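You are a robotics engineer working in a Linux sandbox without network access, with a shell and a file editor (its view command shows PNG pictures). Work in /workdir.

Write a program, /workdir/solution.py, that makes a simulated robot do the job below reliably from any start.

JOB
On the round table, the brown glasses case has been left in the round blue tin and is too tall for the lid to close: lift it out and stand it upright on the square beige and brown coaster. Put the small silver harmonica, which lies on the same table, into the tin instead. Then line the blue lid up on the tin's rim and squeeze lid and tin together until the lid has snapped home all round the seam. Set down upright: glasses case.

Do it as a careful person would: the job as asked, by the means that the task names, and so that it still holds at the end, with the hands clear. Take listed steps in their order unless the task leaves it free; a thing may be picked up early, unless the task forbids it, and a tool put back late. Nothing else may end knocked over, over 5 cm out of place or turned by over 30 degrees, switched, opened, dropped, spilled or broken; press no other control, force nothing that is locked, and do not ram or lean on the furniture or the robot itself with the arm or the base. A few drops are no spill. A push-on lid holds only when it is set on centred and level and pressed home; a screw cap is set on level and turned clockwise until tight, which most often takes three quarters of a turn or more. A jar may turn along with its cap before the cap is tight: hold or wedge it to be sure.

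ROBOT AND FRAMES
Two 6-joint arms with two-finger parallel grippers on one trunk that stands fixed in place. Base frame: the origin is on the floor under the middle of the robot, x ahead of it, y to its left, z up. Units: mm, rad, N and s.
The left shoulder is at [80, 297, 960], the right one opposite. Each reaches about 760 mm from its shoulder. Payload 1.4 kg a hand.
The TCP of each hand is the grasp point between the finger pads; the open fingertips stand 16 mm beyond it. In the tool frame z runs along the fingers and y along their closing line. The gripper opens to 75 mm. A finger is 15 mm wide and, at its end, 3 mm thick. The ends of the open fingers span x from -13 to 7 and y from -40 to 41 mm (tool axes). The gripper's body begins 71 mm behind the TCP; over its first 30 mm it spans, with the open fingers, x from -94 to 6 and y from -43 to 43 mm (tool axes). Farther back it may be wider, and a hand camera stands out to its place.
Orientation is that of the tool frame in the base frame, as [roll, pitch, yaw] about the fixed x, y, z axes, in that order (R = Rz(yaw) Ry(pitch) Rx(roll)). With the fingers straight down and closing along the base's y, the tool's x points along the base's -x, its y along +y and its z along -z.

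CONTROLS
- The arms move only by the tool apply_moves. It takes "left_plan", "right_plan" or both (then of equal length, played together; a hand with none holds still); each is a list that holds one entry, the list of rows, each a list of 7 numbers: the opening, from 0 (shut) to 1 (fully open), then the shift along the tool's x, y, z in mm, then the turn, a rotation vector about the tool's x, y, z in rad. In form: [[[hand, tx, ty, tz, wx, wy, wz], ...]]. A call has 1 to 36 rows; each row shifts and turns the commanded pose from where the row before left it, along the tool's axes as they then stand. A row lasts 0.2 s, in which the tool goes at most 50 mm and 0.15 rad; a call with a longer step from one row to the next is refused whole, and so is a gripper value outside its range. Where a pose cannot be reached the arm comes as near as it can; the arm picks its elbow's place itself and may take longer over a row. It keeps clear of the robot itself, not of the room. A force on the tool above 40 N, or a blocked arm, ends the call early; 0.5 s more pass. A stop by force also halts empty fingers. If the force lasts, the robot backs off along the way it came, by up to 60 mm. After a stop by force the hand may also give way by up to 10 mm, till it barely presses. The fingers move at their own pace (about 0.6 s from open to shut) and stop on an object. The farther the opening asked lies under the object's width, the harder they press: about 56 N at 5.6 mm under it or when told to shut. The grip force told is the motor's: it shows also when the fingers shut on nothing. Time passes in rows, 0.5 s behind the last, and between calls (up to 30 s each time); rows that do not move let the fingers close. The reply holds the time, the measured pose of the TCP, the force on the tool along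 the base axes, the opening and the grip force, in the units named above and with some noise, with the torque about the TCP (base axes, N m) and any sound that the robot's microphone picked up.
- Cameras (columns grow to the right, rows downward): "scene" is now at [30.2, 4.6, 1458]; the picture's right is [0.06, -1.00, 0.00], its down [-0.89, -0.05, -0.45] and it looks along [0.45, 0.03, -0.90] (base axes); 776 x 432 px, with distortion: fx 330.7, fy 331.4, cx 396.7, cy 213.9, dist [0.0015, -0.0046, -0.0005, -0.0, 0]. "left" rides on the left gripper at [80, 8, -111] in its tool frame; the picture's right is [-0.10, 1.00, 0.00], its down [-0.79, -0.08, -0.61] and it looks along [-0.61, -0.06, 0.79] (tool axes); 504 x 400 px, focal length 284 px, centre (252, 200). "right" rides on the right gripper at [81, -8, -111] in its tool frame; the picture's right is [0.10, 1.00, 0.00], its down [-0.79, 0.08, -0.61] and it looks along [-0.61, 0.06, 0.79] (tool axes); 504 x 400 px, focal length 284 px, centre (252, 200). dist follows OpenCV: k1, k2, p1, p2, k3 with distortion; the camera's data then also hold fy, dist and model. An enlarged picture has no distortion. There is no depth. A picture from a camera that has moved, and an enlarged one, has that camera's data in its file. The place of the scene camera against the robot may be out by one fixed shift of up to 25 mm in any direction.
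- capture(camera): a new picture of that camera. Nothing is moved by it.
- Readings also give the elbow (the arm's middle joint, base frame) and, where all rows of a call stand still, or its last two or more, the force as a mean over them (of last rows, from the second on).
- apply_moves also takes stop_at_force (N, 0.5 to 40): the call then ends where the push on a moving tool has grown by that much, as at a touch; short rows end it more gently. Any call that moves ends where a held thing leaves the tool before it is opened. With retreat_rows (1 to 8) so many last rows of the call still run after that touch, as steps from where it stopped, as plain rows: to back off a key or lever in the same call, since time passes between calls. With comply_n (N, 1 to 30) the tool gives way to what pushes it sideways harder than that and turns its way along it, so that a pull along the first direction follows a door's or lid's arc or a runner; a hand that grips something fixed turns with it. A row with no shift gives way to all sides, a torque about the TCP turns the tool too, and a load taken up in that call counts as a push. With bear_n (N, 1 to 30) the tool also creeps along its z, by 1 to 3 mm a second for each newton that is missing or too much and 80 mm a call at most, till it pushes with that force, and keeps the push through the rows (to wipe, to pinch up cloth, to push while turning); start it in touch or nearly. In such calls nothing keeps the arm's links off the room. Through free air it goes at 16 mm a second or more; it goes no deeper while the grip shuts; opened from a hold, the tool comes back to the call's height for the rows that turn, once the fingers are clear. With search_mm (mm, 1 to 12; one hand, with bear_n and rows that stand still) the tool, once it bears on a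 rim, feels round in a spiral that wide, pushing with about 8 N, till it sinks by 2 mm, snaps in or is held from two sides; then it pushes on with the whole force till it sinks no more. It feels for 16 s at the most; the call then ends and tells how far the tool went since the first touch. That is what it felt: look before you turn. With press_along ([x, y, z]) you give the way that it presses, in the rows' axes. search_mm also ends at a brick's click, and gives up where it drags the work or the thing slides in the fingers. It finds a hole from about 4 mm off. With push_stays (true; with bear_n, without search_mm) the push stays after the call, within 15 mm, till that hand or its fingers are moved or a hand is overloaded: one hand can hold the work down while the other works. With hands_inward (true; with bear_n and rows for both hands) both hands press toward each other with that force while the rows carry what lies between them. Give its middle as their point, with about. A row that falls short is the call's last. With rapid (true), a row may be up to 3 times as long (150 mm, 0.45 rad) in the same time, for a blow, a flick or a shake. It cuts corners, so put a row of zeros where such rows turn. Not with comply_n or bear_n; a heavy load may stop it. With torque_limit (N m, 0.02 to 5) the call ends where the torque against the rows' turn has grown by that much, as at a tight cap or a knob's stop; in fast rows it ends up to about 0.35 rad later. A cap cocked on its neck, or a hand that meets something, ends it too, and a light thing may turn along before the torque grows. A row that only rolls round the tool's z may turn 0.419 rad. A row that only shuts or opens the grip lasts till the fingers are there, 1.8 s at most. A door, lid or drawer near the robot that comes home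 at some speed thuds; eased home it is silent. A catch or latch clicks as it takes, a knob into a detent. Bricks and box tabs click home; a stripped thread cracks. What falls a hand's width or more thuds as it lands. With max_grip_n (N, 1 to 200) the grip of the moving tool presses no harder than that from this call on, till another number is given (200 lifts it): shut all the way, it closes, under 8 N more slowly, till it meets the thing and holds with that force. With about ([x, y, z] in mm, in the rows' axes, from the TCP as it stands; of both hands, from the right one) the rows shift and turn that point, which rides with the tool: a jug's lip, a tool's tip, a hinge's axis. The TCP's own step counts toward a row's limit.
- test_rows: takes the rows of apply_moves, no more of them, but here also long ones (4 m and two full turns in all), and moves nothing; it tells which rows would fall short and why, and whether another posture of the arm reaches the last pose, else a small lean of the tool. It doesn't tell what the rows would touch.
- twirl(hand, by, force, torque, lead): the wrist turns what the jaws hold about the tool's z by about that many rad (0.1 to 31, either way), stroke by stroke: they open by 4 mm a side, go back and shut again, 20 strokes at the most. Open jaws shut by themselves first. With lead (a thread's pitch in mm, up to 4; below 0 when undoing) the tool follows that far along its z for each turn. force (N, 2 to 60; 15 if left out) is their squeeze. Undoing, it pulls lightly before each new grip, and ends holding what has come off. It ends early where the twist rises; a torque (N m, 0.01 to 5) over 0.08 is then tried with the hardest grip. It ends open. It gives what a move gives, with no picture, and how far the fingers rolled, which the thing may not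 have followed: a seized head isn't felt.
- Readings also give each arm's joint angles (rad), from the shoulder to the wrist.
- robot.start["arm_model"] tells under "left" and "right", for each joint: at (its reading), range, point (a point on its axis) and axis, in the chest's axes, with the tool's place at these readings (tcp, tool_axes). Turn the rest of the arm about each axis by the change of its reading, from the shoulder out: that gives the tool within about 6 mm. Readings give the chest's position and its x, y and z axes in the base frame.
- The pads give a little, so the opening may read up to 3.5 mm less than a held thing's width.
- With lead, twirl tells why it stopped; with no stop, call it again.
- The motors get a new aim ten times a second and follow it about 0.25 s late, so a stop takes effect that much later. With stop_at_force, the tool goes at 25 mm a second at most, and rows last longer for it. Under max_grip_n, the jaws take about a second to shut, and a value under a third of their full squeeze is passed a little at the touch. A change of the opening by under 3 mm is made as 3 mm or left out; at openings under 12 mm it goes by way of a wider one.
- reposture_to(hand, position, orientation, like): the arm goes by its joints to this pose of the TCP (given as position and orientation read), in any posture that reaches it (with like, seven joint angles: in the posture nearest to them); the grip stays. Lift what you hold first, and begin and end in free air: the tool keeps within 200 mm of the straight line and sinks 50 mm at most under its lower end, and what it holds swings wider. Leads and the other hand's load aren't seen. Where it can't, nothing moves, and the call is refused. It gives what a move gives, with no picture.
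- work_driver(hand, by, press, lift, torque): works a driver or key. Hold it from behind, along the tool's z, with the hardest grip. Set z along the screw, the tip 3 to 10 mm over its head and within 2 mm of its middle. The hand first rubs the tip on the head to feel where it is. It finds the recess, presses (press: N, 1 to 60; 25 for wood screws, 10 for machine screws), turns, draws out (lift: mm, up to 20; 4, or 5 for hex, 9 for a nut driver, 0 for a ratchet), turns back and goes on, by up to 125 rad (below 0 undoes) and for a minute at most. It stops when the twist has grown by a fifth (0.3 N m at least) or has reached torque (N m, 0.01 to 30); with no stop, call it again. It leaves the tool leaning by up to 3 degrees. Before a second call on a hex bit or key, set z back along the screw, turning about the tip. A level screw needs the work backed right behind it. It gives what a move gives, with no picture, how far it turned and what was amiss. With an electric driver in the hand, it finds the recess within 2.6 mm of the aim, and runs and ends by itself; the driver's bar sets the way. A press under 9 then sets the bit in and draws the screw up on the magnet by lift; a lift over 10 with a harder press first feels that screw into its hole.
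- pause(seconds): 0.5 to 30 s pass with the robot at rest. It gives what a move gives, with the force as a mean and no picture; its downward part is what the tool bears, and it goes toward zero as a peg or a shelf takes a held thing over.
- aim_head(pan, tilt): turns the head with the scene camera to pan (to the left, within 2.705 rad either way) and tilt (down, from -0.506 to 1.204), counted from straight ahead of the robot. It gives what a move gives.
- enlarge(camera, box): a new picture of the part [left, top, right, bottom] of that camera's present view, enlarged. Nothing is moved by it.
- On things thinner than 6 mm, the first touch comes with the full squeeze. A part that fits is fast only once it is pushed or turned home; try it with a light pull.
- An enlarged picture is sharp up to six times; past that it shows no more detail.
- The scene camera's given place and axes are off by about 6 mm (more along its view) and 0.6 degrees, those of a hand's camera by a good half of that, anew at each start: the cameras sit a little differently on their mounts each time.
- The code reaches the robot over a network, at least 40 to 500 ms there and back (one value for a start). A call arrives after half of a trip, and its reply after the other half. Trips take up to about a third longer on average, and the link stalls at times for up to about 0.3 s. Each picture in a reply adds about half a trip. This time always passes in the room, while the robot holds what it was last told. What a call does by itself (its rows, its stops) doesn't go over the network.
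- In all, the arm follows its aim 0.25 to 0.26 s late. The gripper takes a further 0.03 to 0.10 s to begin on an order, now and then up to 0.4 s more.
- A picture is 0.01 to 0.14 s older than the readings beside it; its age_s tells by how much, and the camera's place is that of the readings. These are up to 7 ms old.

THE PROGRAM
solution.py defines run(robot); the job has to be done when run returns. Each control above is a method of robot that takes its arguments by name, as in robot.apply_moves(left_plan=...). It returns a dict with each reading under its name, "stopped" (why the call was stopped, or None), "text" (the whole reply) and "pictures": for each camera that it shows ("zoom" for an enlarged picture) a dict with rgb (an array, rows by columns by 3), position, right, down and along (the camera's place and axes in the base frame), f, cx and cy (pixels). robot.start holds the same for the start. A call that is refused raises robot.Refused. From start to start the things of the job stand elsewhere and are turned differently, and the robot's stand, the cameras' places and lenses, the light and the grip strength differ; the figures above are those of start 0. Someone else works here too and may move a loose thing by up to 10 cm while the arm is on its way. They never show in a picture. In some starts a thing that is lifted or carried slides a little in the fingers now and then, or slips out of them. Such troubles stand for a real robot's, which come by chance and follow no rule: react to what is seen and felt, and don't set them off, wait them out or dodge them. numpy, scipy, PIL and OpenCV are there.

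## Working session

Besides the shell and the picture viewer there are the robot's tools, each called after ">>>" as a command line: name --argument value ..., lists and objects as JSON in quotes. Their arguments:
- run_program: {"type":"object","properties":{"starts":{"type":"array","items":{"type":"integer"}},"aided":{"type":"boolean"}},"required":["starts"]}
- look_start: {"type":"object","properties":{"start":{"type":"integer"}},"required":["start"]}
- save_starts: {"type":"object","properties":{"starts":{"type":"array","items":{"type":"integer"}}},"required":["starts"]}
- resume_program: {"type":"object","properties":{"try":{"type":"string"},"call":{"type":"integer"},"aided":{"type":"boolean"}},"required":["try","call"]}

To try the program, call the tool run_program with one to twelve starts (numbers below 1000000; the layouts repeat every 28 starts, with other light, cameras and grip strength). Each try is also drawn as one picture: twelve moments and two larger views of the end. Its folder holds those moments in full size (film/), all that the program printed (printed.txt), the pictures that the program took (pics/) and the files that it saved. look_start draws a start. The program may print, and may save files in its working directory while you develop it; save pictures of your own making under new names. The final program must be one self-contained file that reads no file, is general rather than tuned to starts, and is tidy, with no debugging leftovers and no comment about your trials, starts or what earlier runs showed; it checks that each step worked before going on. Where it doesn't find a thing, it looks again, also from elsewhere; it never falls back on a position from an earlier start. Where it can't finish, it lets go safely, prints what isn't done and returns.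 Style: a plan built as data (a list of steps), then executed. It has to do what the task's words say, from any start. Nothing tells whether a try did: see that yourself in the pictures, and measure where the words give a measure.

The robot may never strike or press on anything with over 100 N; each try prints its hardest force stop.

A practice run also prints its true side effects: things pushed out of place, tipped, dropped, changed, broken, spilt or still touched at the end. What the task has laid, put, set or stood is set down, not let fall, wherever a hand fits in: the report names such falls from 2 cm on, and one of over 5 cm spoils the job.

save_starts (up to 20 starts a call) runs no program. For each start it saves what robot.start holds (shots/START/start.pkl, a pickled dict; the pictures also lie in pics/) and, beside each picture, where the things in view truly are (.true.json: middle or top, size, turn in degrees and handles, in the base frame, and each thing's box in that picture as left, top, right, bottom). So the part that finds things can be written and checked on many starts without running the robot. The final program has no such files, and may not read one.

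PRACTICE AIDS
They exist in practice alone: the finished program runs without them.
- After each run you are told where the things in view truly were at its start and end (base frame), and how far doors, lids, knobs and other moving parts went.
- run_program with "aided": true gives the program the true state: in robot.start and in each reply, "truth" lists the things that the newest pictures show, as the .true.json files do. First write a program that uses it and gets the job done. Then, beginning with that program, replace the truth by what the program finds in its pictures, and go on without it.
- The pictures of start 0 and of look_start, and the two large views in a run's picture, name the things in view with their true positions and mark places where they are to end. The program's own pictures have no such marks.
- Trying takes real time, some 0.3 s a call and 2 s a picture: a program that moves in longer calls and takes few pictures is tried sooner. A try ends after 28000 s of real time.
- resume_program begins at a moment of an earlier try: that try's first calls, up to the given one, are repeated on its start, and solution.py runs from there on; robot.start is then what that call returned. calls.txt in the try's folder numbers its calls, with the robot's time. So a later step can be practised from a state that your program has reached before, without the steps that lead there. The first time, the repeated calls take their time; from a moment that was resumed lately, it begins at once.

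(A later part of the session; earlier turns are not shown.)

View /workdir/runs/028_start7010/film.png

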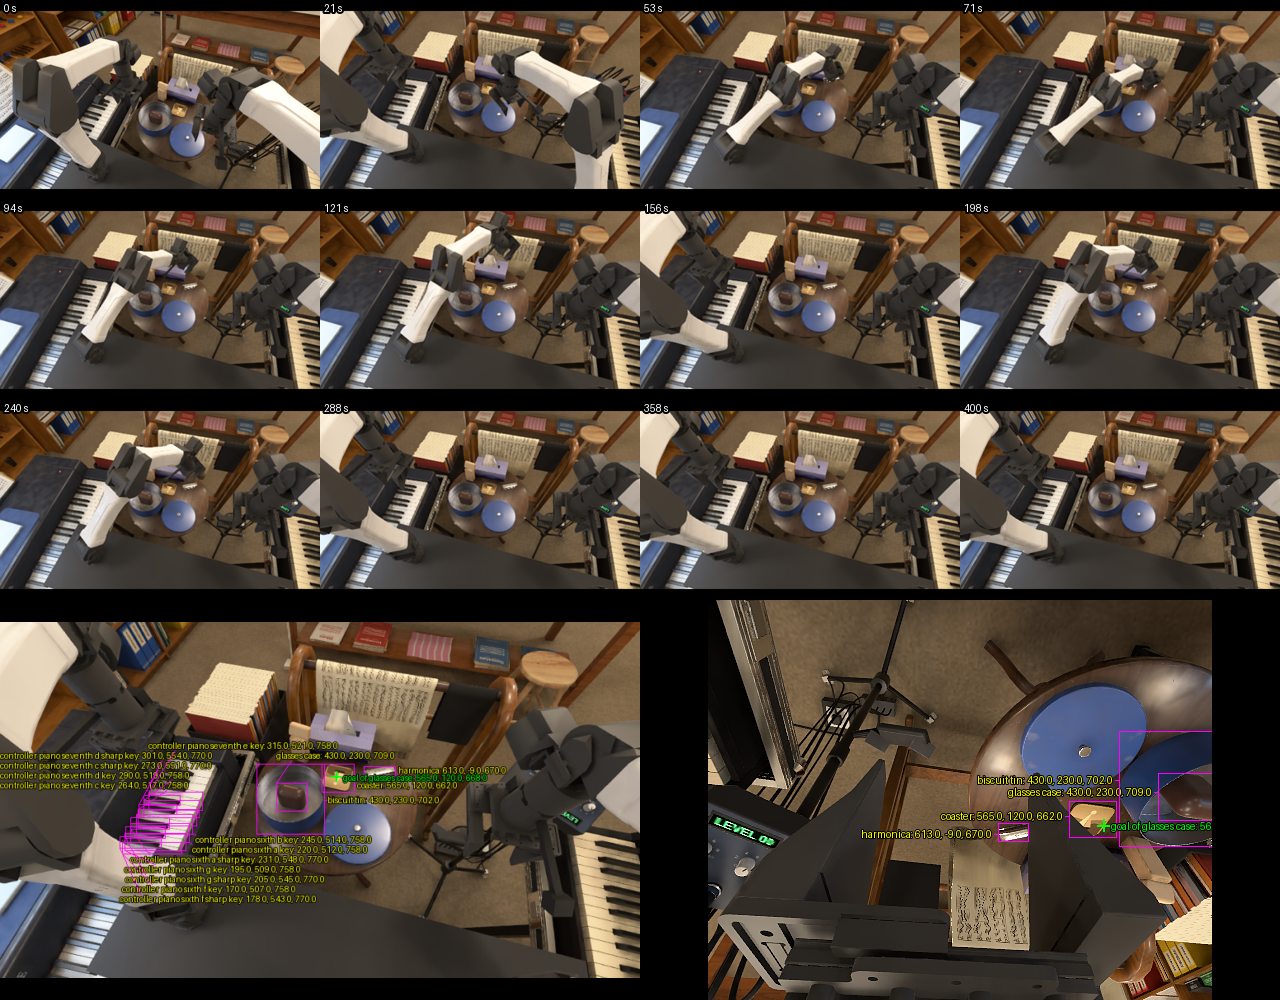

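```bash
cd /workdir; wc -l dev/p*.py solution.py; ls runs/028_start7010 runs/028_start7010/pics | head -150 | tr '\n' ' '; cat dev/seq.py
```

```text
   395 dev/p1_vision.py
   264 dev/p2_scene.py
   328 dev/p3_hand.py
   309 dev/p4_job.py
  1292 solution.py
  2588 total
runs/028_start7010: calls.txt film film.png pics printed.txt solution.py  runs/028_start7010/pics: 000_left.json 000_left.png 000_right.json 000_right.png 000_scene.json 000_scene.png 005_zoom.json 005_zoom.png 006_zoom.json 006_zoom.png 007_zoom.json 007_zoom.png 008_zoom.json 008_zoom.png 009_zoom.json 009_zoom.png 010_zoom.json 010_zoom.png 011_zoom.json 011_zoom.png 012_zoom.json 012_zoom.png 013_zoom.json 013_zoom.png 016_zoom.json 016_zoom.png 017_left.json 017_left.png 021_zoom.json 021_zoom.png 022_right.json 022_right.png 026_left.json 026_left.png 028_left.json 028_left.png 031_left.json 031_left.png 033_left.json 033_left.png 035_left.json 035_left.png 043_left.json 043_left.png 046_left.json 046_left.png 061_zoom.json 061_zoom.png 062_zoom.json 062_zoom.png 063_zoom.json 063_zoom.png 064_zoom.json 064_zoom.png 065_zoom.json 065_zoom.png 066_zoom.json 066_zoom.png 067_zoom.json 067_zoom.png 070_left.json 070_left.png 075_left.json 075_left.png 080_left.json 080_left.png 084_left.json 084_left.png 089_zoom.json 089_zoom.png 090_zoom.json 090_zoom.png 091_zoom.json 091_zoom.png 092_zoom.json 092_zoom.png 093_zoom.json 093_zoom.png 094_zoom.json 094_zoom.png 097_left.json 097_left.png 099_left.json 099_left.png 101_left.json 101_left.png 104_left.json 104_left.png 110_zoom.json 110_zoom.png 111_zoom.json 111_zoom.png 112_zoom.json 112_zoom.png 113_zoom.json 113_zoom.png 114_zoom.json 114_zoom.png 115_zoom.json 115_zoom.png 118_left.json 118_left.png 121_left.json 121_left.png 124_left.json 124_left.png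 126_left.json 126_left.png 130_zoom.json 130_zoom.png 131_zoom.json 131_zoom.png 132_zoom.json 132_zoom.png 133_zoom.json 133_zoom.png 134_zoom.json 134_zoom.png 135_zoom.json 135_zoom.png 137_left.json 137_left.png 141_left.json 141_left.png 143_left.json 143_left.png 145_left.json 145_left.png 151_zoom.json 151_zoom.png 152_zoom.json 152_zoom.png 153_zoom.json 153_zoom.png 154_zoom.json 154_zoom.png 155_zoom.json 155_zoom.png 156_zoom.json 156_zoom.png 159_left.json import sys,glob,re,cv2,numpy as np
rows=[]
for d in sys.argv[1:]:
    d="/workdir/runs/"+d
    ps=sorted((int(re.findall(r"(\d+)_zoom",p)[0]),p) for p in glob.glob(d+"/pics/*_zoom.png"))
    groups=[]
    for n,p in ps:
        if groups and n==groups[-1][-1][0]+1: groups[-1].append((n,p))
        else: groups.append([(n,p)])
    groups=[g for g in groups if len(g)>=5]
    ims=[]
    for k,g in enumerate(groups[:5]):
        n,p=g[3] if k==0 else g[0]
        im=cv2.resize(cv2.imread(p),(400,224),interpolation=cv2.INTER_AREA); cv2.putText(im,f"{d[-5:]} #{n}",(4,18),0,0.6,(0,255,255),2); ims.append(im)
    rows.append(np.hstack(ims+[0*ims[0]]*(5-len(ims))))
cv2.imwrite("/workdir/pics/v.png",np.vstack(rows))
```

```bash
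cd /workdir; cat dev/p4_job.py
```

```text
# ---------------------------------------------------------------------------- planning

# How a thing is taken: the finger gaps to choose from, the fingertips' height over its foot, the height from which
# the hand comes down on it and how exactly; then the choices of the hand's heading, of its place along the thing,
# of its tilt, and of its twist against the thing, which the shutting fingers turn into line (angles in degrees).
Handling = namedtuple("Handling", "gaps tips hover tolerance headings offsets tilts twists")
HANDLING = {
    "case": Handling((74, 60), 42.0, 60, 4.5, (0, 180), [0], range(0, 41, 5), [0]),
    "harmonica": Handling((74, 58, 44), 4.5, 30, 3.5,
                          (0, 180), range(-40, 41, 10), range(-10, 51, 5), range(-30, 31, 10)),
    "lid": Handling([50], LID_TOP + 3.5, 25, 2.5, range(0, 360, 15), [0], range(0, 31, 5), [0]),
}
RELEASE_GAP, SWING_ROOM = 24, 7

# A way to move a thing: the hand's pose in the thing's frame and its finger gap as it takes hold, that pose
# once the thing lies square in the fingers, and the thing's goal in the frame of a landmark.
Transfer = namedtuple("Transfer", "cost hand hold gap settled landmark goal")

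# Goals in their landmark's frame, each with what it costs to choose it.
COASTER_GOALS = [(standing(COASTER_HEIGHT * UP, yaw * DEG), 0) for yaw in range(0, 360, 90)]
FLOOR_GOALS = [(standing(TIN_FLOOR * UP, yaw * DEG) @ frame((shift, 0, 0)), 0.1 * abs(shift))
               for yaw in range(0, 360, 30) for shift in (-18, 0, 18)]
SEAT_GOALS = [(standing(LID_SEAT * UP, yaw * DEG), 0) for yaw in range(0, 360, 15)]
LID_SPOTS = [standing((LID_TOP - 1) * UP, yaw * DEG) @ frame((0, 58, 0)) for yaw in range(0, 360, 20)]
HALF_TURN = standing((0, 0, 0), np.pi)


def holds(name, gap):
    """Ways to take hold of a thing, each as taken and as settled in the fingers, with its awkwardness."""
    how = HANDLING[name]
    yaw, offset, tilt, twist = (grid.ravel() for grid in np.meshgrid(how.headings, how.offsets, how.tilts, how.twists))
    taken, settled = (hand_pose((0, 0, 0), heading * DEG, tilt * DEG) for heading in (yaw + twist, yaw))
    for poses in (taken, settled):
        lowest = carried(poses, FINGER_END)[..., 2].min(1)
        poses[:, :3, 3] = np.outer(offset, [1, 0, 0]) - 8 * FLAT * poses[:, :3, 2] + np.outer(how.tips - lowest, UP)
    spare = gap - GRIP_WIDTHS[name] / np.cos(twist * DEG) - 35 * np.tan(np.abs(twist) * DEG)
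    cost = 0.02 * (offset ** 2 + twist ** 2 + 0.6 * tilt ** 2) + 0.3 * np.abs([offset, twist, tilt]).sum(0)
    return taken, settled, np.where(spare > 15, cost + np.maximum(26 - spare, 0), np.inf)


def difficulty(hand, poses, gap, name):
    """What it costs to bring a hand to each of these poses at a thing; infinite where it cannot be done."""
    reach, room, roll = np.minimum(hand.leeway(poses), hand.leeway(shifted(poses, 60 * UP)))
    rows = (reach > 0) & (room > 8) & (np.abs(roll) < WRIST_ROLL)
    strain = np.sum(np.maximum([49 - reach, 42 - room], 0) ** 2, axis=0) / 18 + 6 * roll ** 2
    cost = np.where(rows, strain, np.inf)
    if rows.any():
        points, radii = skin(gap)
        gone = [name, "case"] if hand.table.near("case", "tin", TIN_RADIUS) else [name]
        below, beside, clutter = np.min(hand.table.clearance(carried(poses[rows], points), gone) - radii, axis=-1)
        tightness = 2.5 * np.maximum(16 - np.minimum(beside, clutter), 0) + 150 * (clutter < 3)
        cost[rows] += np.where((below < 0) | (beside < 3), np.inf, tightness)
    return cost


def crowding(table, name, pose, turned):
    """What it costs that the shutting fingers swing a thing into each of the turned poses, toward its neighbours."""
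    length, width, _ = SOLIDS[name].max(0) + SWING_ROOM
    sides = np.array([(x, y, 2.5) for x in np.linspace(-length, length, 9) for y in (-width, width)])
    before, after = (np.min(table.clearance(carried(poses, sides), [name]), axis=0) < 0 for poses in (pose, turned))
    return 60 * np.sum(after & ~before, axis=-1)


def plan_transfer(hands, name, pose, landmark, goals):
    """The easiest way to move a thing from a pose to one of the goals; None if there is none."""
    best, release = None, GRIP_WIDTHS[name] + RELEASE_GAP
    for hand, gap in product(hands, HANDLING[name].gaps):
        taken, settled, cost = holds(name, gap)
        rows = np.isfinite(cost)
        cost[rows] += difficulty(hand, pose @ taken[rows], gap, name)
        rows = np.isfinite(cost)
        cost[rows] += crowding(hand.table, name, pose, pose @ taken[rows] @ inv(settled[rows]))
        for goal, extra in goals:
            rows = [k for k in np.argsort(cost)[:60] if cost[k] + extra < (best.cost if best else np.inf)]
            if not rows:
                continue
            arrivals = hand.table.poses[landmark] @ goal @ settled[rows]
            total = cost[rows] + extra + difficulty(hand, arrivals, release, name)
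            if total.min() < (best.cost if best else np.inf):
                k = rows[np.argmin(total)]
                best = Transfer(total.min(), hand, taken[k], gap, settled[k], landmark, goal)
    return best


# ---------------------------------------------------------------------------- the job

HEAD_AIMS = [(0.25, 1.05), (0.0, 0.95), (0.5, 0.95), (0.25, 1.2), (-0.3, 1.05)]
EASY = 35
GREATEST_SLIDE = 14
HOOK_TIP = 7 * DEG
PRESSES = (12, 22, 30)


class Job:
    def __init__(self, robot):
        self.table = Table(robot)
        self.hands = [Hand(robot, side, self.table) for side in ("left", "right")]

    # -------- taking stock

    def survey(self):
        """With the hands out of the way, find every thing anew."""
        table = self.table
        for hand in self.hands:
            hand.park()
        if "table" not in table.poses and not any(table.find_table(*aim) for aim in HEAD_AIMS):
            table.poses = {}
            raise Trouble("the table with the tin and its lid is not to be seen")
        missing = table.survey()
        self.report(missing)  # DEV
        for hand in self.hands:
            if missing or not hand.calibrated:
                missing = self.look_over_table(hand, missing)
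        if missing:
            raise Trouble("not found: " + ", ".join(missing))

    def look_over_table(self, hand, names):
        """Let a hand measure its pose over the table and look for things; gives those that are still missing."""
        table = self.table
        bearing = hand.bearing(table.place("table"))
        lookout = apply(standing(SHOULDERS[hand.side] * FLAT, bearing), (370, 0, table.level + 235))
        hand.opening = 1.0
        hand.move(hand_pose(lookout, bearing, -6 * DEG))
        hand.look()
        for name in names:
            view, camera = hand.picture(), hand.pose @ hand.mount
            table.note(name, table.sweep(name, view, camera, hand.blind_spots([(view, camera)])))
        hand.park()
        return [name for name in names if name not in table.poses]

    def case_is_on_coaster(self):
        return self.table.near("case", "coaster", 14)

    def harmonica_is_in_tin(self):
        return self.table.near("harmonica", "tin", TIN_RADIUS - 30)

    def harmonica_is_in_reach(self):
        """Whether one hand can put it into the tin with ease, or as well as it ever will."""
        if self.harmonica_is_in_tin():
            return True
        way = self.plan("harmonica", "tin", FLOOR_GOALS)
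        return way is not None and (way.cost < EASY or self.table.near("harmonica", "lid", LID_RADIUS))

    def lid_is_home(self):
        return self.table.near("lid", "tin", 8) and self.table.lid_has_snapped

    # -------- handling

    def plan(self, name, landmark, goals):
        return plan_transfer(self.hands, name, self.table.poses[name], landmark, goals)

    def approach(self, hand, landmark, goal, heights, tolerance, look):
        """Bring the hand's grip down over a goal in a landmark's frame, measuring and correcting at each height."""
        above = shifted(self.table.poses[landmark] @ goal, heights[0] * UP) @ inv(hand.grip)
        hand.travel(above)
        try:
            aim = look(landmark) @ goal
        except Trouble:  # From high up only a corner of the landmark may show.
            hand.reach(above, 10, step=15)
            aim = look(landmark) @ goal
        for height in heights:
            allowed = tolerance + (height - heights[-1]) / 12
            for _ in range(3):
                miss = change_between(hand.pose @ hand.grip, shifted(aim, height * UP))
                if is_small(miss * [1, 1, 0.8 if height == 0 else 0.3, 1, 1, 1], allowed):
                    break
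                hand.reach(shifted(aim, height * UP) @ inv(hand.grip), allowed, step=15)
                aim = look(landmark) @ goal
            if norm(FLAT * (hand.pose @ hand.grip - aim)[:3, 3]) > allowed + 5:
                raise Trouble(f"the {hand.side} hand does not get to the {landmark}")
        return aim

    def pick(self, name, way):
        """Shut the fingers on a thing, and note how it lies in them."""
        hand, how = way.hand, HANDLING[name]
        hand.grip, hand.opening = inv(way.hold), way.gap / FULL_GAP
        pose = self.approach(hand, name, np.eye(4), (how.hover, 0), how.tolerance, hand.look)
        hand.shut()
        if abs(hand.gap - GRIP_WIDTHS[name]) > 8:
            raise Trouble(f"the fingers did not shut on the {name}")
        del self.table.poses[name]
        miss = change_between(hand.grip, inv(hand.pose) @ pose)
        hand.load, hand.grip = name, nudged(inv(way.settled), miss * [1, 0, 1, 0, 1, 0])

    def set_down(self, hand, pose):
        """Lower the load until a surface holds it up, let go and draw back."""
        goal = pose @ inv(hand.grip)
        hand.move(shifted(goal, UP), step=5)
        for _ in range(5):
            height = hand.pose[2, 3]
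            hand.move(shifted(hand.pose, -4 * UP), step=3)
            if height - hand.pose[2, 3] < 1.5 or hand.pose[2, 3] < goal[2, 3] - 6:
                break
        self.release(hand, pose)
        hand.move(shifted(hand.pose, 75 * UP), step=20)

    def release(self, hand, pose):
        """Open the fingers round the load, which stays at this pose."""
        name, hand.load = hand.load, None
        self.table.poses[name] = pose
        hand.set_gap(GRIP_WIDTHS[name] + RELEASE_GAP)

    @contextmanager
    def holding(self, name, way):
        """Pick a thing up; if what follows goes wrong, put it back where it was."""
        if way is None:
            raise Trouble(f"there is no way to move the {name}")
        hand = way.hand
        self.pick(name, way)
        origin, error = hand.pose @ hand.grip, hand.error
        try:
            yield hand
        except Trouble:
            if hand.load:
                above = shifted(origin, 20 * UP) @ inv(hand.grip)
                hand.travel(above)
                hand.error = error
                hand.reach(above, 4, step=20)
                self.set_down(hand, origin)
            raise

    def transfer(self, name, way):
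        with self.holding(name, way) as hand:
            if name == "case":
                hand.rise(shifted(self.table.poses[way.landmark] @ way.goal, 45 * UP) @ inv(hand.grip))
                if hand.gauge_case(hand.picture()) > GREATEST_SLIDE:
                    raise Trouble("the case has slid too far down in the fingers to be carried")
            self.set_down(hand, self.approach(hand, way.landmark, way.goal, (45, 15), 3.5, hand.look))

    def let_go(self):
        """Open any fingers that are still shut after a step has gone wrong."""
        for hand in self.hands:
            if hand.opening == 0:
                hand.load = None
                hand.set_gap(hand.gap + RELEASE_GAP)

    # -------- the steps

    def fetch_harmonica(self):
        """Lay the harmonica on the lid, at a spot from which a hand can take it on into the tin."""
        goals = []
        for spot in LID_SPOTS:
            onward = plan_transfer(self.hands, "harmonica", self.table.poses["lid"] @ spot, "tin", FLOOR_GOALS)
            if onward:
                goals += [(spot, onward.cost), (spot @ HALF_TURN, onward.cost)]
        self.transfer("harmonica", self.plan("harmonica", "lid", goals))

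    def stand_case(self):
        self.transfer("case", self.plan("case", "coaster", COASTER_GOALS))

    def stow_harmonica(self):
        self.transfer("harmonica", self.plan("harmonica", "tin", FLOOR_GOALS))

    def close_tin(self):
        """Seat the lid, then squeeze it onto the tin, which the table backs, harder and harder until it snaps."""
        way = self.plan("lid", "tin", SEAT_GOALS)
        with self.holding("lid", way) as hand:
            if not any(self.seat_lid(hand, way.goal) for _ in range(4)):
                raise Trouble("the lid does not go over the rim")
        self.release(hand, self.table.poses["tin"] @ way.goal)
        for force in PRESSES:
            hand.play(np.zeros((16, 6)), bear_n=force)
            if self.table.lid_has_snapped:
                break
        hand.move(shifted(hand.pose, 75 * UP), step=20)

    def seat_lid(self, hand, goal):
        """Hook the near edge of the tipped lid over the rim, slide it up to the wall and let the far edge down."""
        poses = self.table.poses
        ahead = -unit(FLAT * (poses["tin"] @ goal @ inv(hand.grip))[:3, 0])

        def lid_at(shift, height, tip):
            return nudged(poses["tin"] @ goal, np.r_[shift * ahead + height * UP, tip * np.cross(ahead, UP)])

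        self.approach(hand, "tin", inv(poses["tin"]) @ lid_at(-10, 0, HOOK_TIP), (48, 33), 2.5, hand.gauge_lid)
        for shift, height, tip in ((-8, 18, HOOK_TIP), (5, 17, HOOK_TIP), (2, -2, 0)):
            hand.move(lid_at(shift, height, tip) @ inv(hand.grip), step=3)
            hand.gauge_lid("tin")
        off = change_between(lid_at(0, 0, 0), hand.pose @ hand.grip)
        return self.table.lid_has_snapped or (norm(off[:2]) < 5 and off[2] < 7 and norm(off[3:5]) < 3 * DEG)


Step = namedtuple("Step", "title is_done action")
PLAN = [
    Step("bring the harmonica within easy reach of the tin", Job.harmonica_is_in_reach, Job.fetch_harmonica),
    Step("stand the glasses case on the coaster", Job.case_is_on_coaster, Job.stand_case),
    Step("lay the harmonica in the tin", Job.harmonica_is_in_tin, Job.stow_harmonica),
    Step("line the lid up and press it home", Job.lid_is_home, Job.close_tin),
]
ROUNDS = 20


def run(robot):
    """Look at the table, do the first step that is not done, and look again, until none is left."""
    job, left_to_do = Job(robot), PLAN
    for rounds_left in range(ROUNDS, -1, -1):
        try:
            job.let_go()
            job.survey()
            left_to_do = [step for step in PLAN if not step.is_done(job)]
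            if not left_to_do or not rounds_left:
                break
            print("Next:", left_to_do[0].title)
            left_to_do[0].action(job)
        except (Trouble, robot.Refused) as trouble:
            print("Trouble:", trouble)
    print("Not done: " + "; ".join(step.title for step in left_to_do) if left_to_do else "The job is done.")
```

```bash
cd /workdir; cat dev/p3_hand.py
```

```text
# ---------------------------------------------------------------------------- the hands

SHOULDERS = {"left": np.array([60.0, 300.0, 960.0]), "right": np.array([60.0, -300.0, 960.0])}
PARKED = {"left": (250, 420, 1020), "right": (260, -210, 980)}
FINGERS_DOWN = np.diag([-1.0, 1.0, -1.0])
GRIP_WIDTHS = {"case": CASE_SIZE[1], "harmonica": HARMONICA_SIZE[1], "lid": KNOB_WIDTH}
GENTLE_GRIP, FULL_GRIP = 6, 200
PLANAR = np.eye(6)[[0, 1, 5]]

# The arm: its last links, its limits, and how far each joint's command turns before the joint follows.
TOOL_OFFSET, TOOL_LENGTH, WRIST_LINK, SHOULDER_OFFSET = 44.4, 166.0, 74.0, 20.0
WRIST_REACH, WRIST_ROLL = 513.0, 1.95
CHEST_FRONT, INWARD_SWING = 180.0, 64 * DEG
JOINT_LAG = np.array([0.2, 0.8, 0.0, 0.2, 0.1, 0.25, 0.1]) * DEG

# The room to leave on the way, in the order of Table.clearance, and the outline points that fix a hand's pose.
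PASSING_ROOM = (35, 35, 12)
ENOUGH_POINTS = 14

# The gripper in the tool frame: a finger (y counted from its inner face), the body, the camera on its arm.
FINGER_END = np.array([(6, 0, 16), (-6, 0, 16), (6, 3, 16), (-6, 3, 16)], float)
FINGER_ROOT = np.array([(6, 0, -58), (-60, 0, -58), (6, 27, -58), (-60, 27, -58)], float)
BODY = np.array([(x, y, z) for x in np.linspace(6, -94, 6) for y in np.linspace(-43, 43, 5) for z in (-71, -101)])
CAMERA_ARM = np.linspace((89, 0, -123), (10, 0, -135), 4)


def hand_pose(position, yaw=0.0, tilt=0.0, roll=0.0):
    """Fingers down, leaning by tilt toward the direction yaw and by roll to the left of it."""
    angles = np.stack(np.broadcast_arrays(yaw, roll, -np.asarray(tilt)), axis=-1)
    result = np.tile(np.eye(4), angles.shape[:-1] + (1, 1))
    result[..., :3, :3] = Rotation.from_euler("ZXY", angles).as_matrix() @ FINGERS_DOWN
    result[..., :3, 3] = position
    return result


def fingers(gap):
    """Points along the edges of each finger, in the tool frame."""
    points = np.linspace(FINGER_END, FINGER_ROOT, 5).reshape(-1, 3) + [0, gap / 2, 0]
    return [points, points * [1, -1, 1]]


def skin(gap):
    """Balls that stand for the gripper: their middles in the tool frame and their radii."""
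    parts = [np.vstack(fingers(gap)), BODY[::2], CAMERA_ARM[:1], CAMERA_ARM[1:]]
    return np.vstack(parts), np.repeat([0.0, 6.0, 26.0, 16.0], [len(points) for points in parts])


def carried(poses, points):
    """The places of points that ride with each of many poses."""
    return points @ np.swapaxes(poses[..., :3, :3], -1, -2) + poses[..., None, :3, 3]


class Hand:
    """One arm with its gripper and camera.

    Its poses are true ones, on the map of the table: the reading nudged by an error that the camera
    measures, and whose covariance, the doubt, grows with each move. The camera's mount and the grip,
    which is the frame of the thing to be handled, are given in the tool frame.
    """

    def __init__(self, robot, side, table):
        self.robot, self.side, self.table = robot, side, table
        self.reply = robot.start
        self.opening, self.lag = 1.0, 0 * JOINT_LAG
        self.error, self.doubt = np.zeros(6), spread(16, 3.5 * DEG)
        self.mount = inv(self.reading) @ View(robot.start["pictures"][side]).camera
        self.calibrated = False
        self.load, self.grip = None, np.eye(4)

    @property
    def reading(self):
        axes = Rotation.from_euler("xyz", self.reply[self.side + "_orientation"]).as_matrix()
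        return frame(self.reply[self.side + "_position"], axes)

    @property
    def pose(self):
        return nudged(self.reading, self.error)

    @property
    def gap(self):
        return self.reply[self.side + "_finger_gap"]

    @property
    def angles(self):
        return np.array(self.reply[self.side + "_joint angles"])

    def bearing(self, position):
        """The direction from the shoulder to a position."""
        way = position - SHOULDERS[self.side]
        return np.arctan2(way[1], way[0])

    def leeway(self, poses):
        """For many poses: the reach that the arm has left, its room before the chest and the wrist's roll."""
        poses, shoulder = nudged(poses, -self.error), SHOULDERS[self.side]
        across, along = poses[..., :3, 0], poses[..., :3, 2]
        knuckle = poses[..., :3, 3] - TOOL_OFFSET * across - TOOL_LENGTH * along - shoulder
        outward = unit(knuckle * FLAT)
        sideways = np.cross(UP, outward)
        link = unit(along - sideways * np.sum(along * sideways, axis=-1, keepdims=True))
        axis = np.cross(link, sideways)
        roll = np.arctan2(np.sum(across * np.cross(axis, along), axis=-1), -np.sum(across * axis, axis=-1))
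        wrist = knuckle - WRIST_LINK * link
        swing = -np.sign(shoulder[1]) * np.arctan2(outward[..., 1], outward[..., 0])
        rear = np.minimum(wrist[..., 0] + shoulder[0], carried(poses, CAMERA_ARM[:1])[..., 0, 0])
        room = np.minimum(rear - CHEST_FRONT, 400 * (INWARD_SWING - swing))
        return np.array([WRIST_REACH - norm(wrist - SHOULDER_OFFSET * outward, axis=-1), room, roll])

    # -------- moving

    def coordinates(self, pose):
        """Position, yaw, tilt and roll, with the yaw counted the way the wrist can turn."""
        yaw, roll, pitch = Rotation.from_matrix(pose[:3, :3] @ FINGERS_DOWN).as_euler("ZXY")
        bearing = self.bearing(pose[:3, 3])
        return np.r_[pose[:3, 3], bearing + (yaw - bearing + np.pi) % (2 * np.pi) - np.pi, -pitch, roll]

    def path(self, start, end, step):
        """Poses from start to end that ease in and out, no more than step apart."""
        start, end = self.coordinates(start), self.coordinates(end)
        count = int(np.pi / 2 * max(norm((end - start)[:3]) / step, np.abs(end - start)[3:].sum() / 0.14)) + 4
        points = start + np.outer(np.sin(np.linspace(0, np.pi / 2, count + 1)) ** 2, end - start)
        return hand_pose(points[:, :3], *points[:, 3:].T)

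    def slopes(self):
        """How the TCP shifts and turns with each joint."""
        model = self.robot.start["arm_model"][self.side]
        link, points, axes = np.eye(4), [], []
        for point, axis, angle in zip(np.array(model["point"]), np.array(model["axis"]), self.angles - model["at"]):
            points.append(apply(link, point))
            axes.append(link[:3, :3] @ axis)
            link = link @ frame(point, turn(axis * angle)) @ frame(-point)
        return np.c_[np.cross(axes, apply(link, model["tcp"]) - points), axes].T

    def play(self, rows, **options):
        """Run rows of shifts and turns, and see to it that they ran through with the load still held."""
        before, angles = self.reading, self.angles
        for first in range(0, len(rows), 36):
            plan = [[self.opening, *map(float, row)] for row in rows[first:first + 36]]
            try:
                self.reply = self.robot.apply_moves(**{self.side + "_plan": [plan]}, **options)
            except self.robot.Refused as refusal:
                raise Trouble(f"a move was refused ({refusal})") from refusal
            for sound in re.findall("snap|pop", str(self.reply.get("heard"))):
                self.table.lid_has_snapped = sound == "snap"
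            if self.reply["stopped"] or "out of reach" in self.reply["text"]:
                break
        change = change_between(before, self.reading)
        way = min(norm(change[:3]) / 200 + norm(change[3:]), 1.2)
        self.error = self.error + np.r_[np.cross(self.error[3:], 150 * (self.reading - before)[:3, 2]), 0, 0, 0]
        self.doubt = self.doubt + spread(0.8 + 3.5 * way, (0.25 + 0.7 * way) * DEG)
        self.lag = np.clip(self.lag + 2 * (self.angles - angles), -JOINT_LAG, JOINT_LAG)
        if self.load and self.gap < GRIP_WIDTHS[self.load] / 2:
            lost, self.load = self.load, None
            raise Trouble(f"the {lost} slipped out of the fingers")
        if self.reply["stopped"]:
            self.lag *= 0
            raise Trouble(f"the {self.side} arm was stopped ({self.reply['stopped']})")

    def move(self, pose, step=None):
        """Go straight to a pose. Joints that have to turn back first take up their lag."""
        goal, slopes = nudged(pose, -self.error), self.slopes()
        path = self.path(self.reading, goal, step or (30.0 if self.load else 45.0))
        weights = np.repeat([1.0, 200.0], 3)
        change = change_between(self.reading, goal)
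        wanted = np.linalg.lstsq(slopes * weights[:, None], change * weights, rcond=0.02)[0]
        lag = np.clip(self.lag + 5 * wanted, -JOINT_LAG, JOINT_LAG)
        path[1:] = [nudged(point, slopes @ (lag - self.lag)) for point in path[1:]]
        self.lag = lag
        self.play([change_between(np.eye(4), inv(a) @ b) for a, b in zip(path, path[1:])])

    def reach(self, pose, tolerance, step=None):
        """Go to a pose, and make up for what the soft joints miss it by."""
        for _ in range(3):
            self.move(pose, step)
            if is_small(change_between(self.pose, pose), tolerance):
                break
            if norm(self.reply[self.side + "_contact_force"]) > 20:
                raise Trouble(f"the {self.side} hand meets something")
            step = 5.0

    def rise(self, goal):
        """Rise as far as needed to pass over everything on the way to a goal; gives the end of that way."""
        points, radii = skin(self.gap)
        if self.load:
            corners = apply(self.grip, SOLIDS[self.load])
            points, radii = np.vstack([points, corners]), np.r_[radii, np.zeros(len(corners))]
        for level in self.table.level + np.arange(40, 301, 10):
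            start, end = (shifted(pose, max(level - pose[2, 3], 0) * UP) for pose in (self.pose, goal))
            room = np.min(self.table.clearance(carried(self.path(start, end, 20), points)) - radii, axis=(1, 2))
            if np.all(room > PASSING_ROOM):
                break
        if start[2, 3] - self.pose[2, 3] > 5:
            self.reach(start, 10)
        return end

    def travel(self, goal):
        """Go over everything to the goal or to above it, round the chest if that is in the way."""
        end = self.rise(goal)
        self.move(end)
        if "robot's body" in self.reply["text"]:
            self.move(shifted(self.pose, (50, 0, 20)))
            self.move(end)

    def set_gap(self, gap):
        self.opening = float(np.clip(gap / FULL_GAP, 0, 1))
        self.play(np.zeros((2, 6)))

    def shut(self):
        """Close the fingers gently, so that they flick nothing away, and then grip firmly."""
        self.opening = 0.0
        for force in (GENTLE_GRIP, FULL_GRIP):
            self.play(np.zeros((2, 6)), max_grip_n=force)

    def park(self):
        """Leave the table and the head camera's view of it."""
        goal = nudged(hand_pose(PARKED[self.side]), self.error)
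        if norm((goal - self.pose)[:3, 3]) > 30:
            (self.move if self.table.free_width is None else self.travel)(goal)
        if norm((goal - self.pose)[:3, 3]) > 70:
            raise Trouble(f"the {self.side} hand does not get clear of the table")

    # -------- seeing

    def calibrate(self):
        """Correct the camera's place on the gripper by where it sees the open fingertips."""
        u, v = View(self.robot.start["pictures"][self.side]).pixels(apply(inv(self.mount), [-8, 0, 0]))
        box = [int(u - 125), int(v - 95), int(u + 125), int(v + 95)]
        view = View(self.robot.enlarge(camera=self.side, box=box)["pictures"]["zoom"])
        mount = inv(self.reading) @ view.camera
        fit = search(lambda x: [Sighting("fingers", view, nudged(mount, x), np.eye(4))],
                     np.zeros(6), spread(3.5, 0.3 * DEG), draws=1000)
        if share(fit, "fingers") > 0.75:
            self.mount, self.calibrated = nudged(self.mount, fit.values), True

    def blind_spots(self, views):
        """A test for the points that other things, the gripper and its load hide; views are pairs with cameras."""
        covered = {}
        for view, camera in views:
            seen = inv(camera) @ self.pose
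            gripper = np.any([view.mask(apply(seen, part), 5) for part in fingers(self.gap) + [BODY]], axis=0)
            load = view.mask(apply(seen @ self.grip, SOLIDS[self.load]), 4) if self.load else False
            covered[view] = gripper, gripper | load

        def hidden(sighting, points):
            view = sighting.view
            u, v = np.clip(view.pixels(apply(inv(sighting.camera), points)), 0, view.size - 1).astype(int).T
            return covered[view][sighting.name != self.load][v, u] | self.table.hidden(sighting, points)

        return hidden

    def picture(self):
        return View(self.robot.capture(camera=self.side)["pictures"][self.side])

    def locate(self, view, doubt):
        """Fit the hand's error to a picture, with each thing free to lie a little off its place on the map."""
        reading, poses = self.reading, self.table.poses
        hidden = self.blind_spots([(view, self.pose @ self.mount)])

        def as_mapped(x):
            return [Sighting(name, view, nudged(reading, x) @ self.mount, pose) for name, pose in poses.items()]

        def loosened(x):
            return [sighting._replace(pose=nudged(sighting.pose, x[..., 6 + 3 * k:9 + 3 * k] @ PLANAR))
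                    for k, sighting in enumerate(as_mapped(x[..., :6]))]

        rough = search(as_mapped, self.error, doubt, hidden)
        slack = np.ravel([(LOOKS[name].slack, LOOKS[name].slack, 2.5 * DEG) for name in poses])
        fit = refine(loosened, np.r_[self.error, 0 * slack], block_diag(doubt, np.diag(slack ** 2)),
                     np.r_[rough.values, 0 * slack], (10, 6, 4, 3, 3), hidden)
        self.debug(view, loosened(fit.values), fit, hidden)  # DEV
        return fit, {sighting.name: sighting.pose for sighting in loosened(fit.values)}

    def look(self, target=None):
        """Measure where the hand truly is; gives the target's pose as seen from here, if it is still in its place."""
        if not self.calibrated and self.opening == 1:
            self.calibrate()
        view = self.picture()
        if self.load == "case":
            self.gauge_case(view)
        fit, poses = self.locate(view, self.doubt)
        if sum(fit.matched.values()) < 0.65 * sum(fit.visible.values()):
            fit, poses = self.locate(view, self.doubt + spread(7, 2 * DEG))
        borne_out = [name for name in fit.visible if share(fit, name) >= 0.8 * LOOKS[name].proof]
        if sum(fit.matched[name] for name in borne_out) >= ENOUGH_POINTS:
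            self.error, self.doubt = fit.values[:6], fit.covariance[:6, :6]
        elif target:
            poses = self.table.poses
        else:
            raise Trouble(f"the {self.side} hand's camera does not recognise the table")
        if target not in borne_out and fit.visible.get(target, 0) >= ENOUGH_POINTS:
            raise Trouble(f"the {target} is not where it was")
        return poses.get(target)

    def gauge_case(self, view):
        """Measure and note how far the held case has slid down in the fingers."""
        camera, held = self.pose @ self.mount, self.pose @ self.grip
        guesses = [shifted(held, -slide * UP) for slide in range(0, 49, 12)]
        found = self.table.best_of("case", view, camera, guesses, spread((2, 2, 5), 2 * DEG), (12, *NARROWING),
                                   self.blind_spots([(view, camera)]))
        slide = 0.0 if found is None else held[2, 3] - found[2, 3]
        print("    case slide", found is not None and round(slide, 1))  # DEV
        if slide > 4:
            self.grip = inv(self.pose) @ shifted(held, -slide * UP)
        return slide

    def gauge_lid(self, target):
        """Measure the held lid with both cameras, in the fingers and against the target; gives the target's pose."""
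        reading, grip, head, below = self.reading, self.grip, self.table.camera, self.table.poses[target]
        near, far = self.picture(), self.table.picture(below[:3, 3] + 70 * UP, LOOKS[target].reach + 15)
        hidden = self.blind_spots([(near, self.pose @ self.mount), (far, head)])

        def model(x):
            hand = nudged(reading, x[..., :6])
            lid = hand @ nudged(np.eye(4), x[..., 6:12]) @ grip
            return [Sighting("lid", near, hand @ self.mount, lid), Sighting("lid", far, head, lid),
                    Sighting(target, far, head, nudged(below, x[..., 12:] @ PLANAR[:2]))]

        doubt = block_diag(self.doubt + spread(1, 0.3 * DEG), spread(1.5, 2.5 * DEG), 3.0 ** 2 * np.eye(2))
        fit = search(model, np.r_[self.error, np.zeros(8)], doubt, hidden, draws=1500)
        self.debug(near, model(fit.values), fit, hidden, far)  # DEV
        for name in ("lid", target):
            if share(fit, name) < 0.8 * LOOKS[name].proof:
                raise Trouble(f"the {name} is not seen where it should be")
        self.error, self.doubt = fit.values[:6], fit.covariance[:6, :6]
        self.grip = nudged(np.eye(4), fit.values[6:12]) @ grip
        self.table.poses[target] = model(fit.values)[-1].pose
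        return self.table.poses[target]
```

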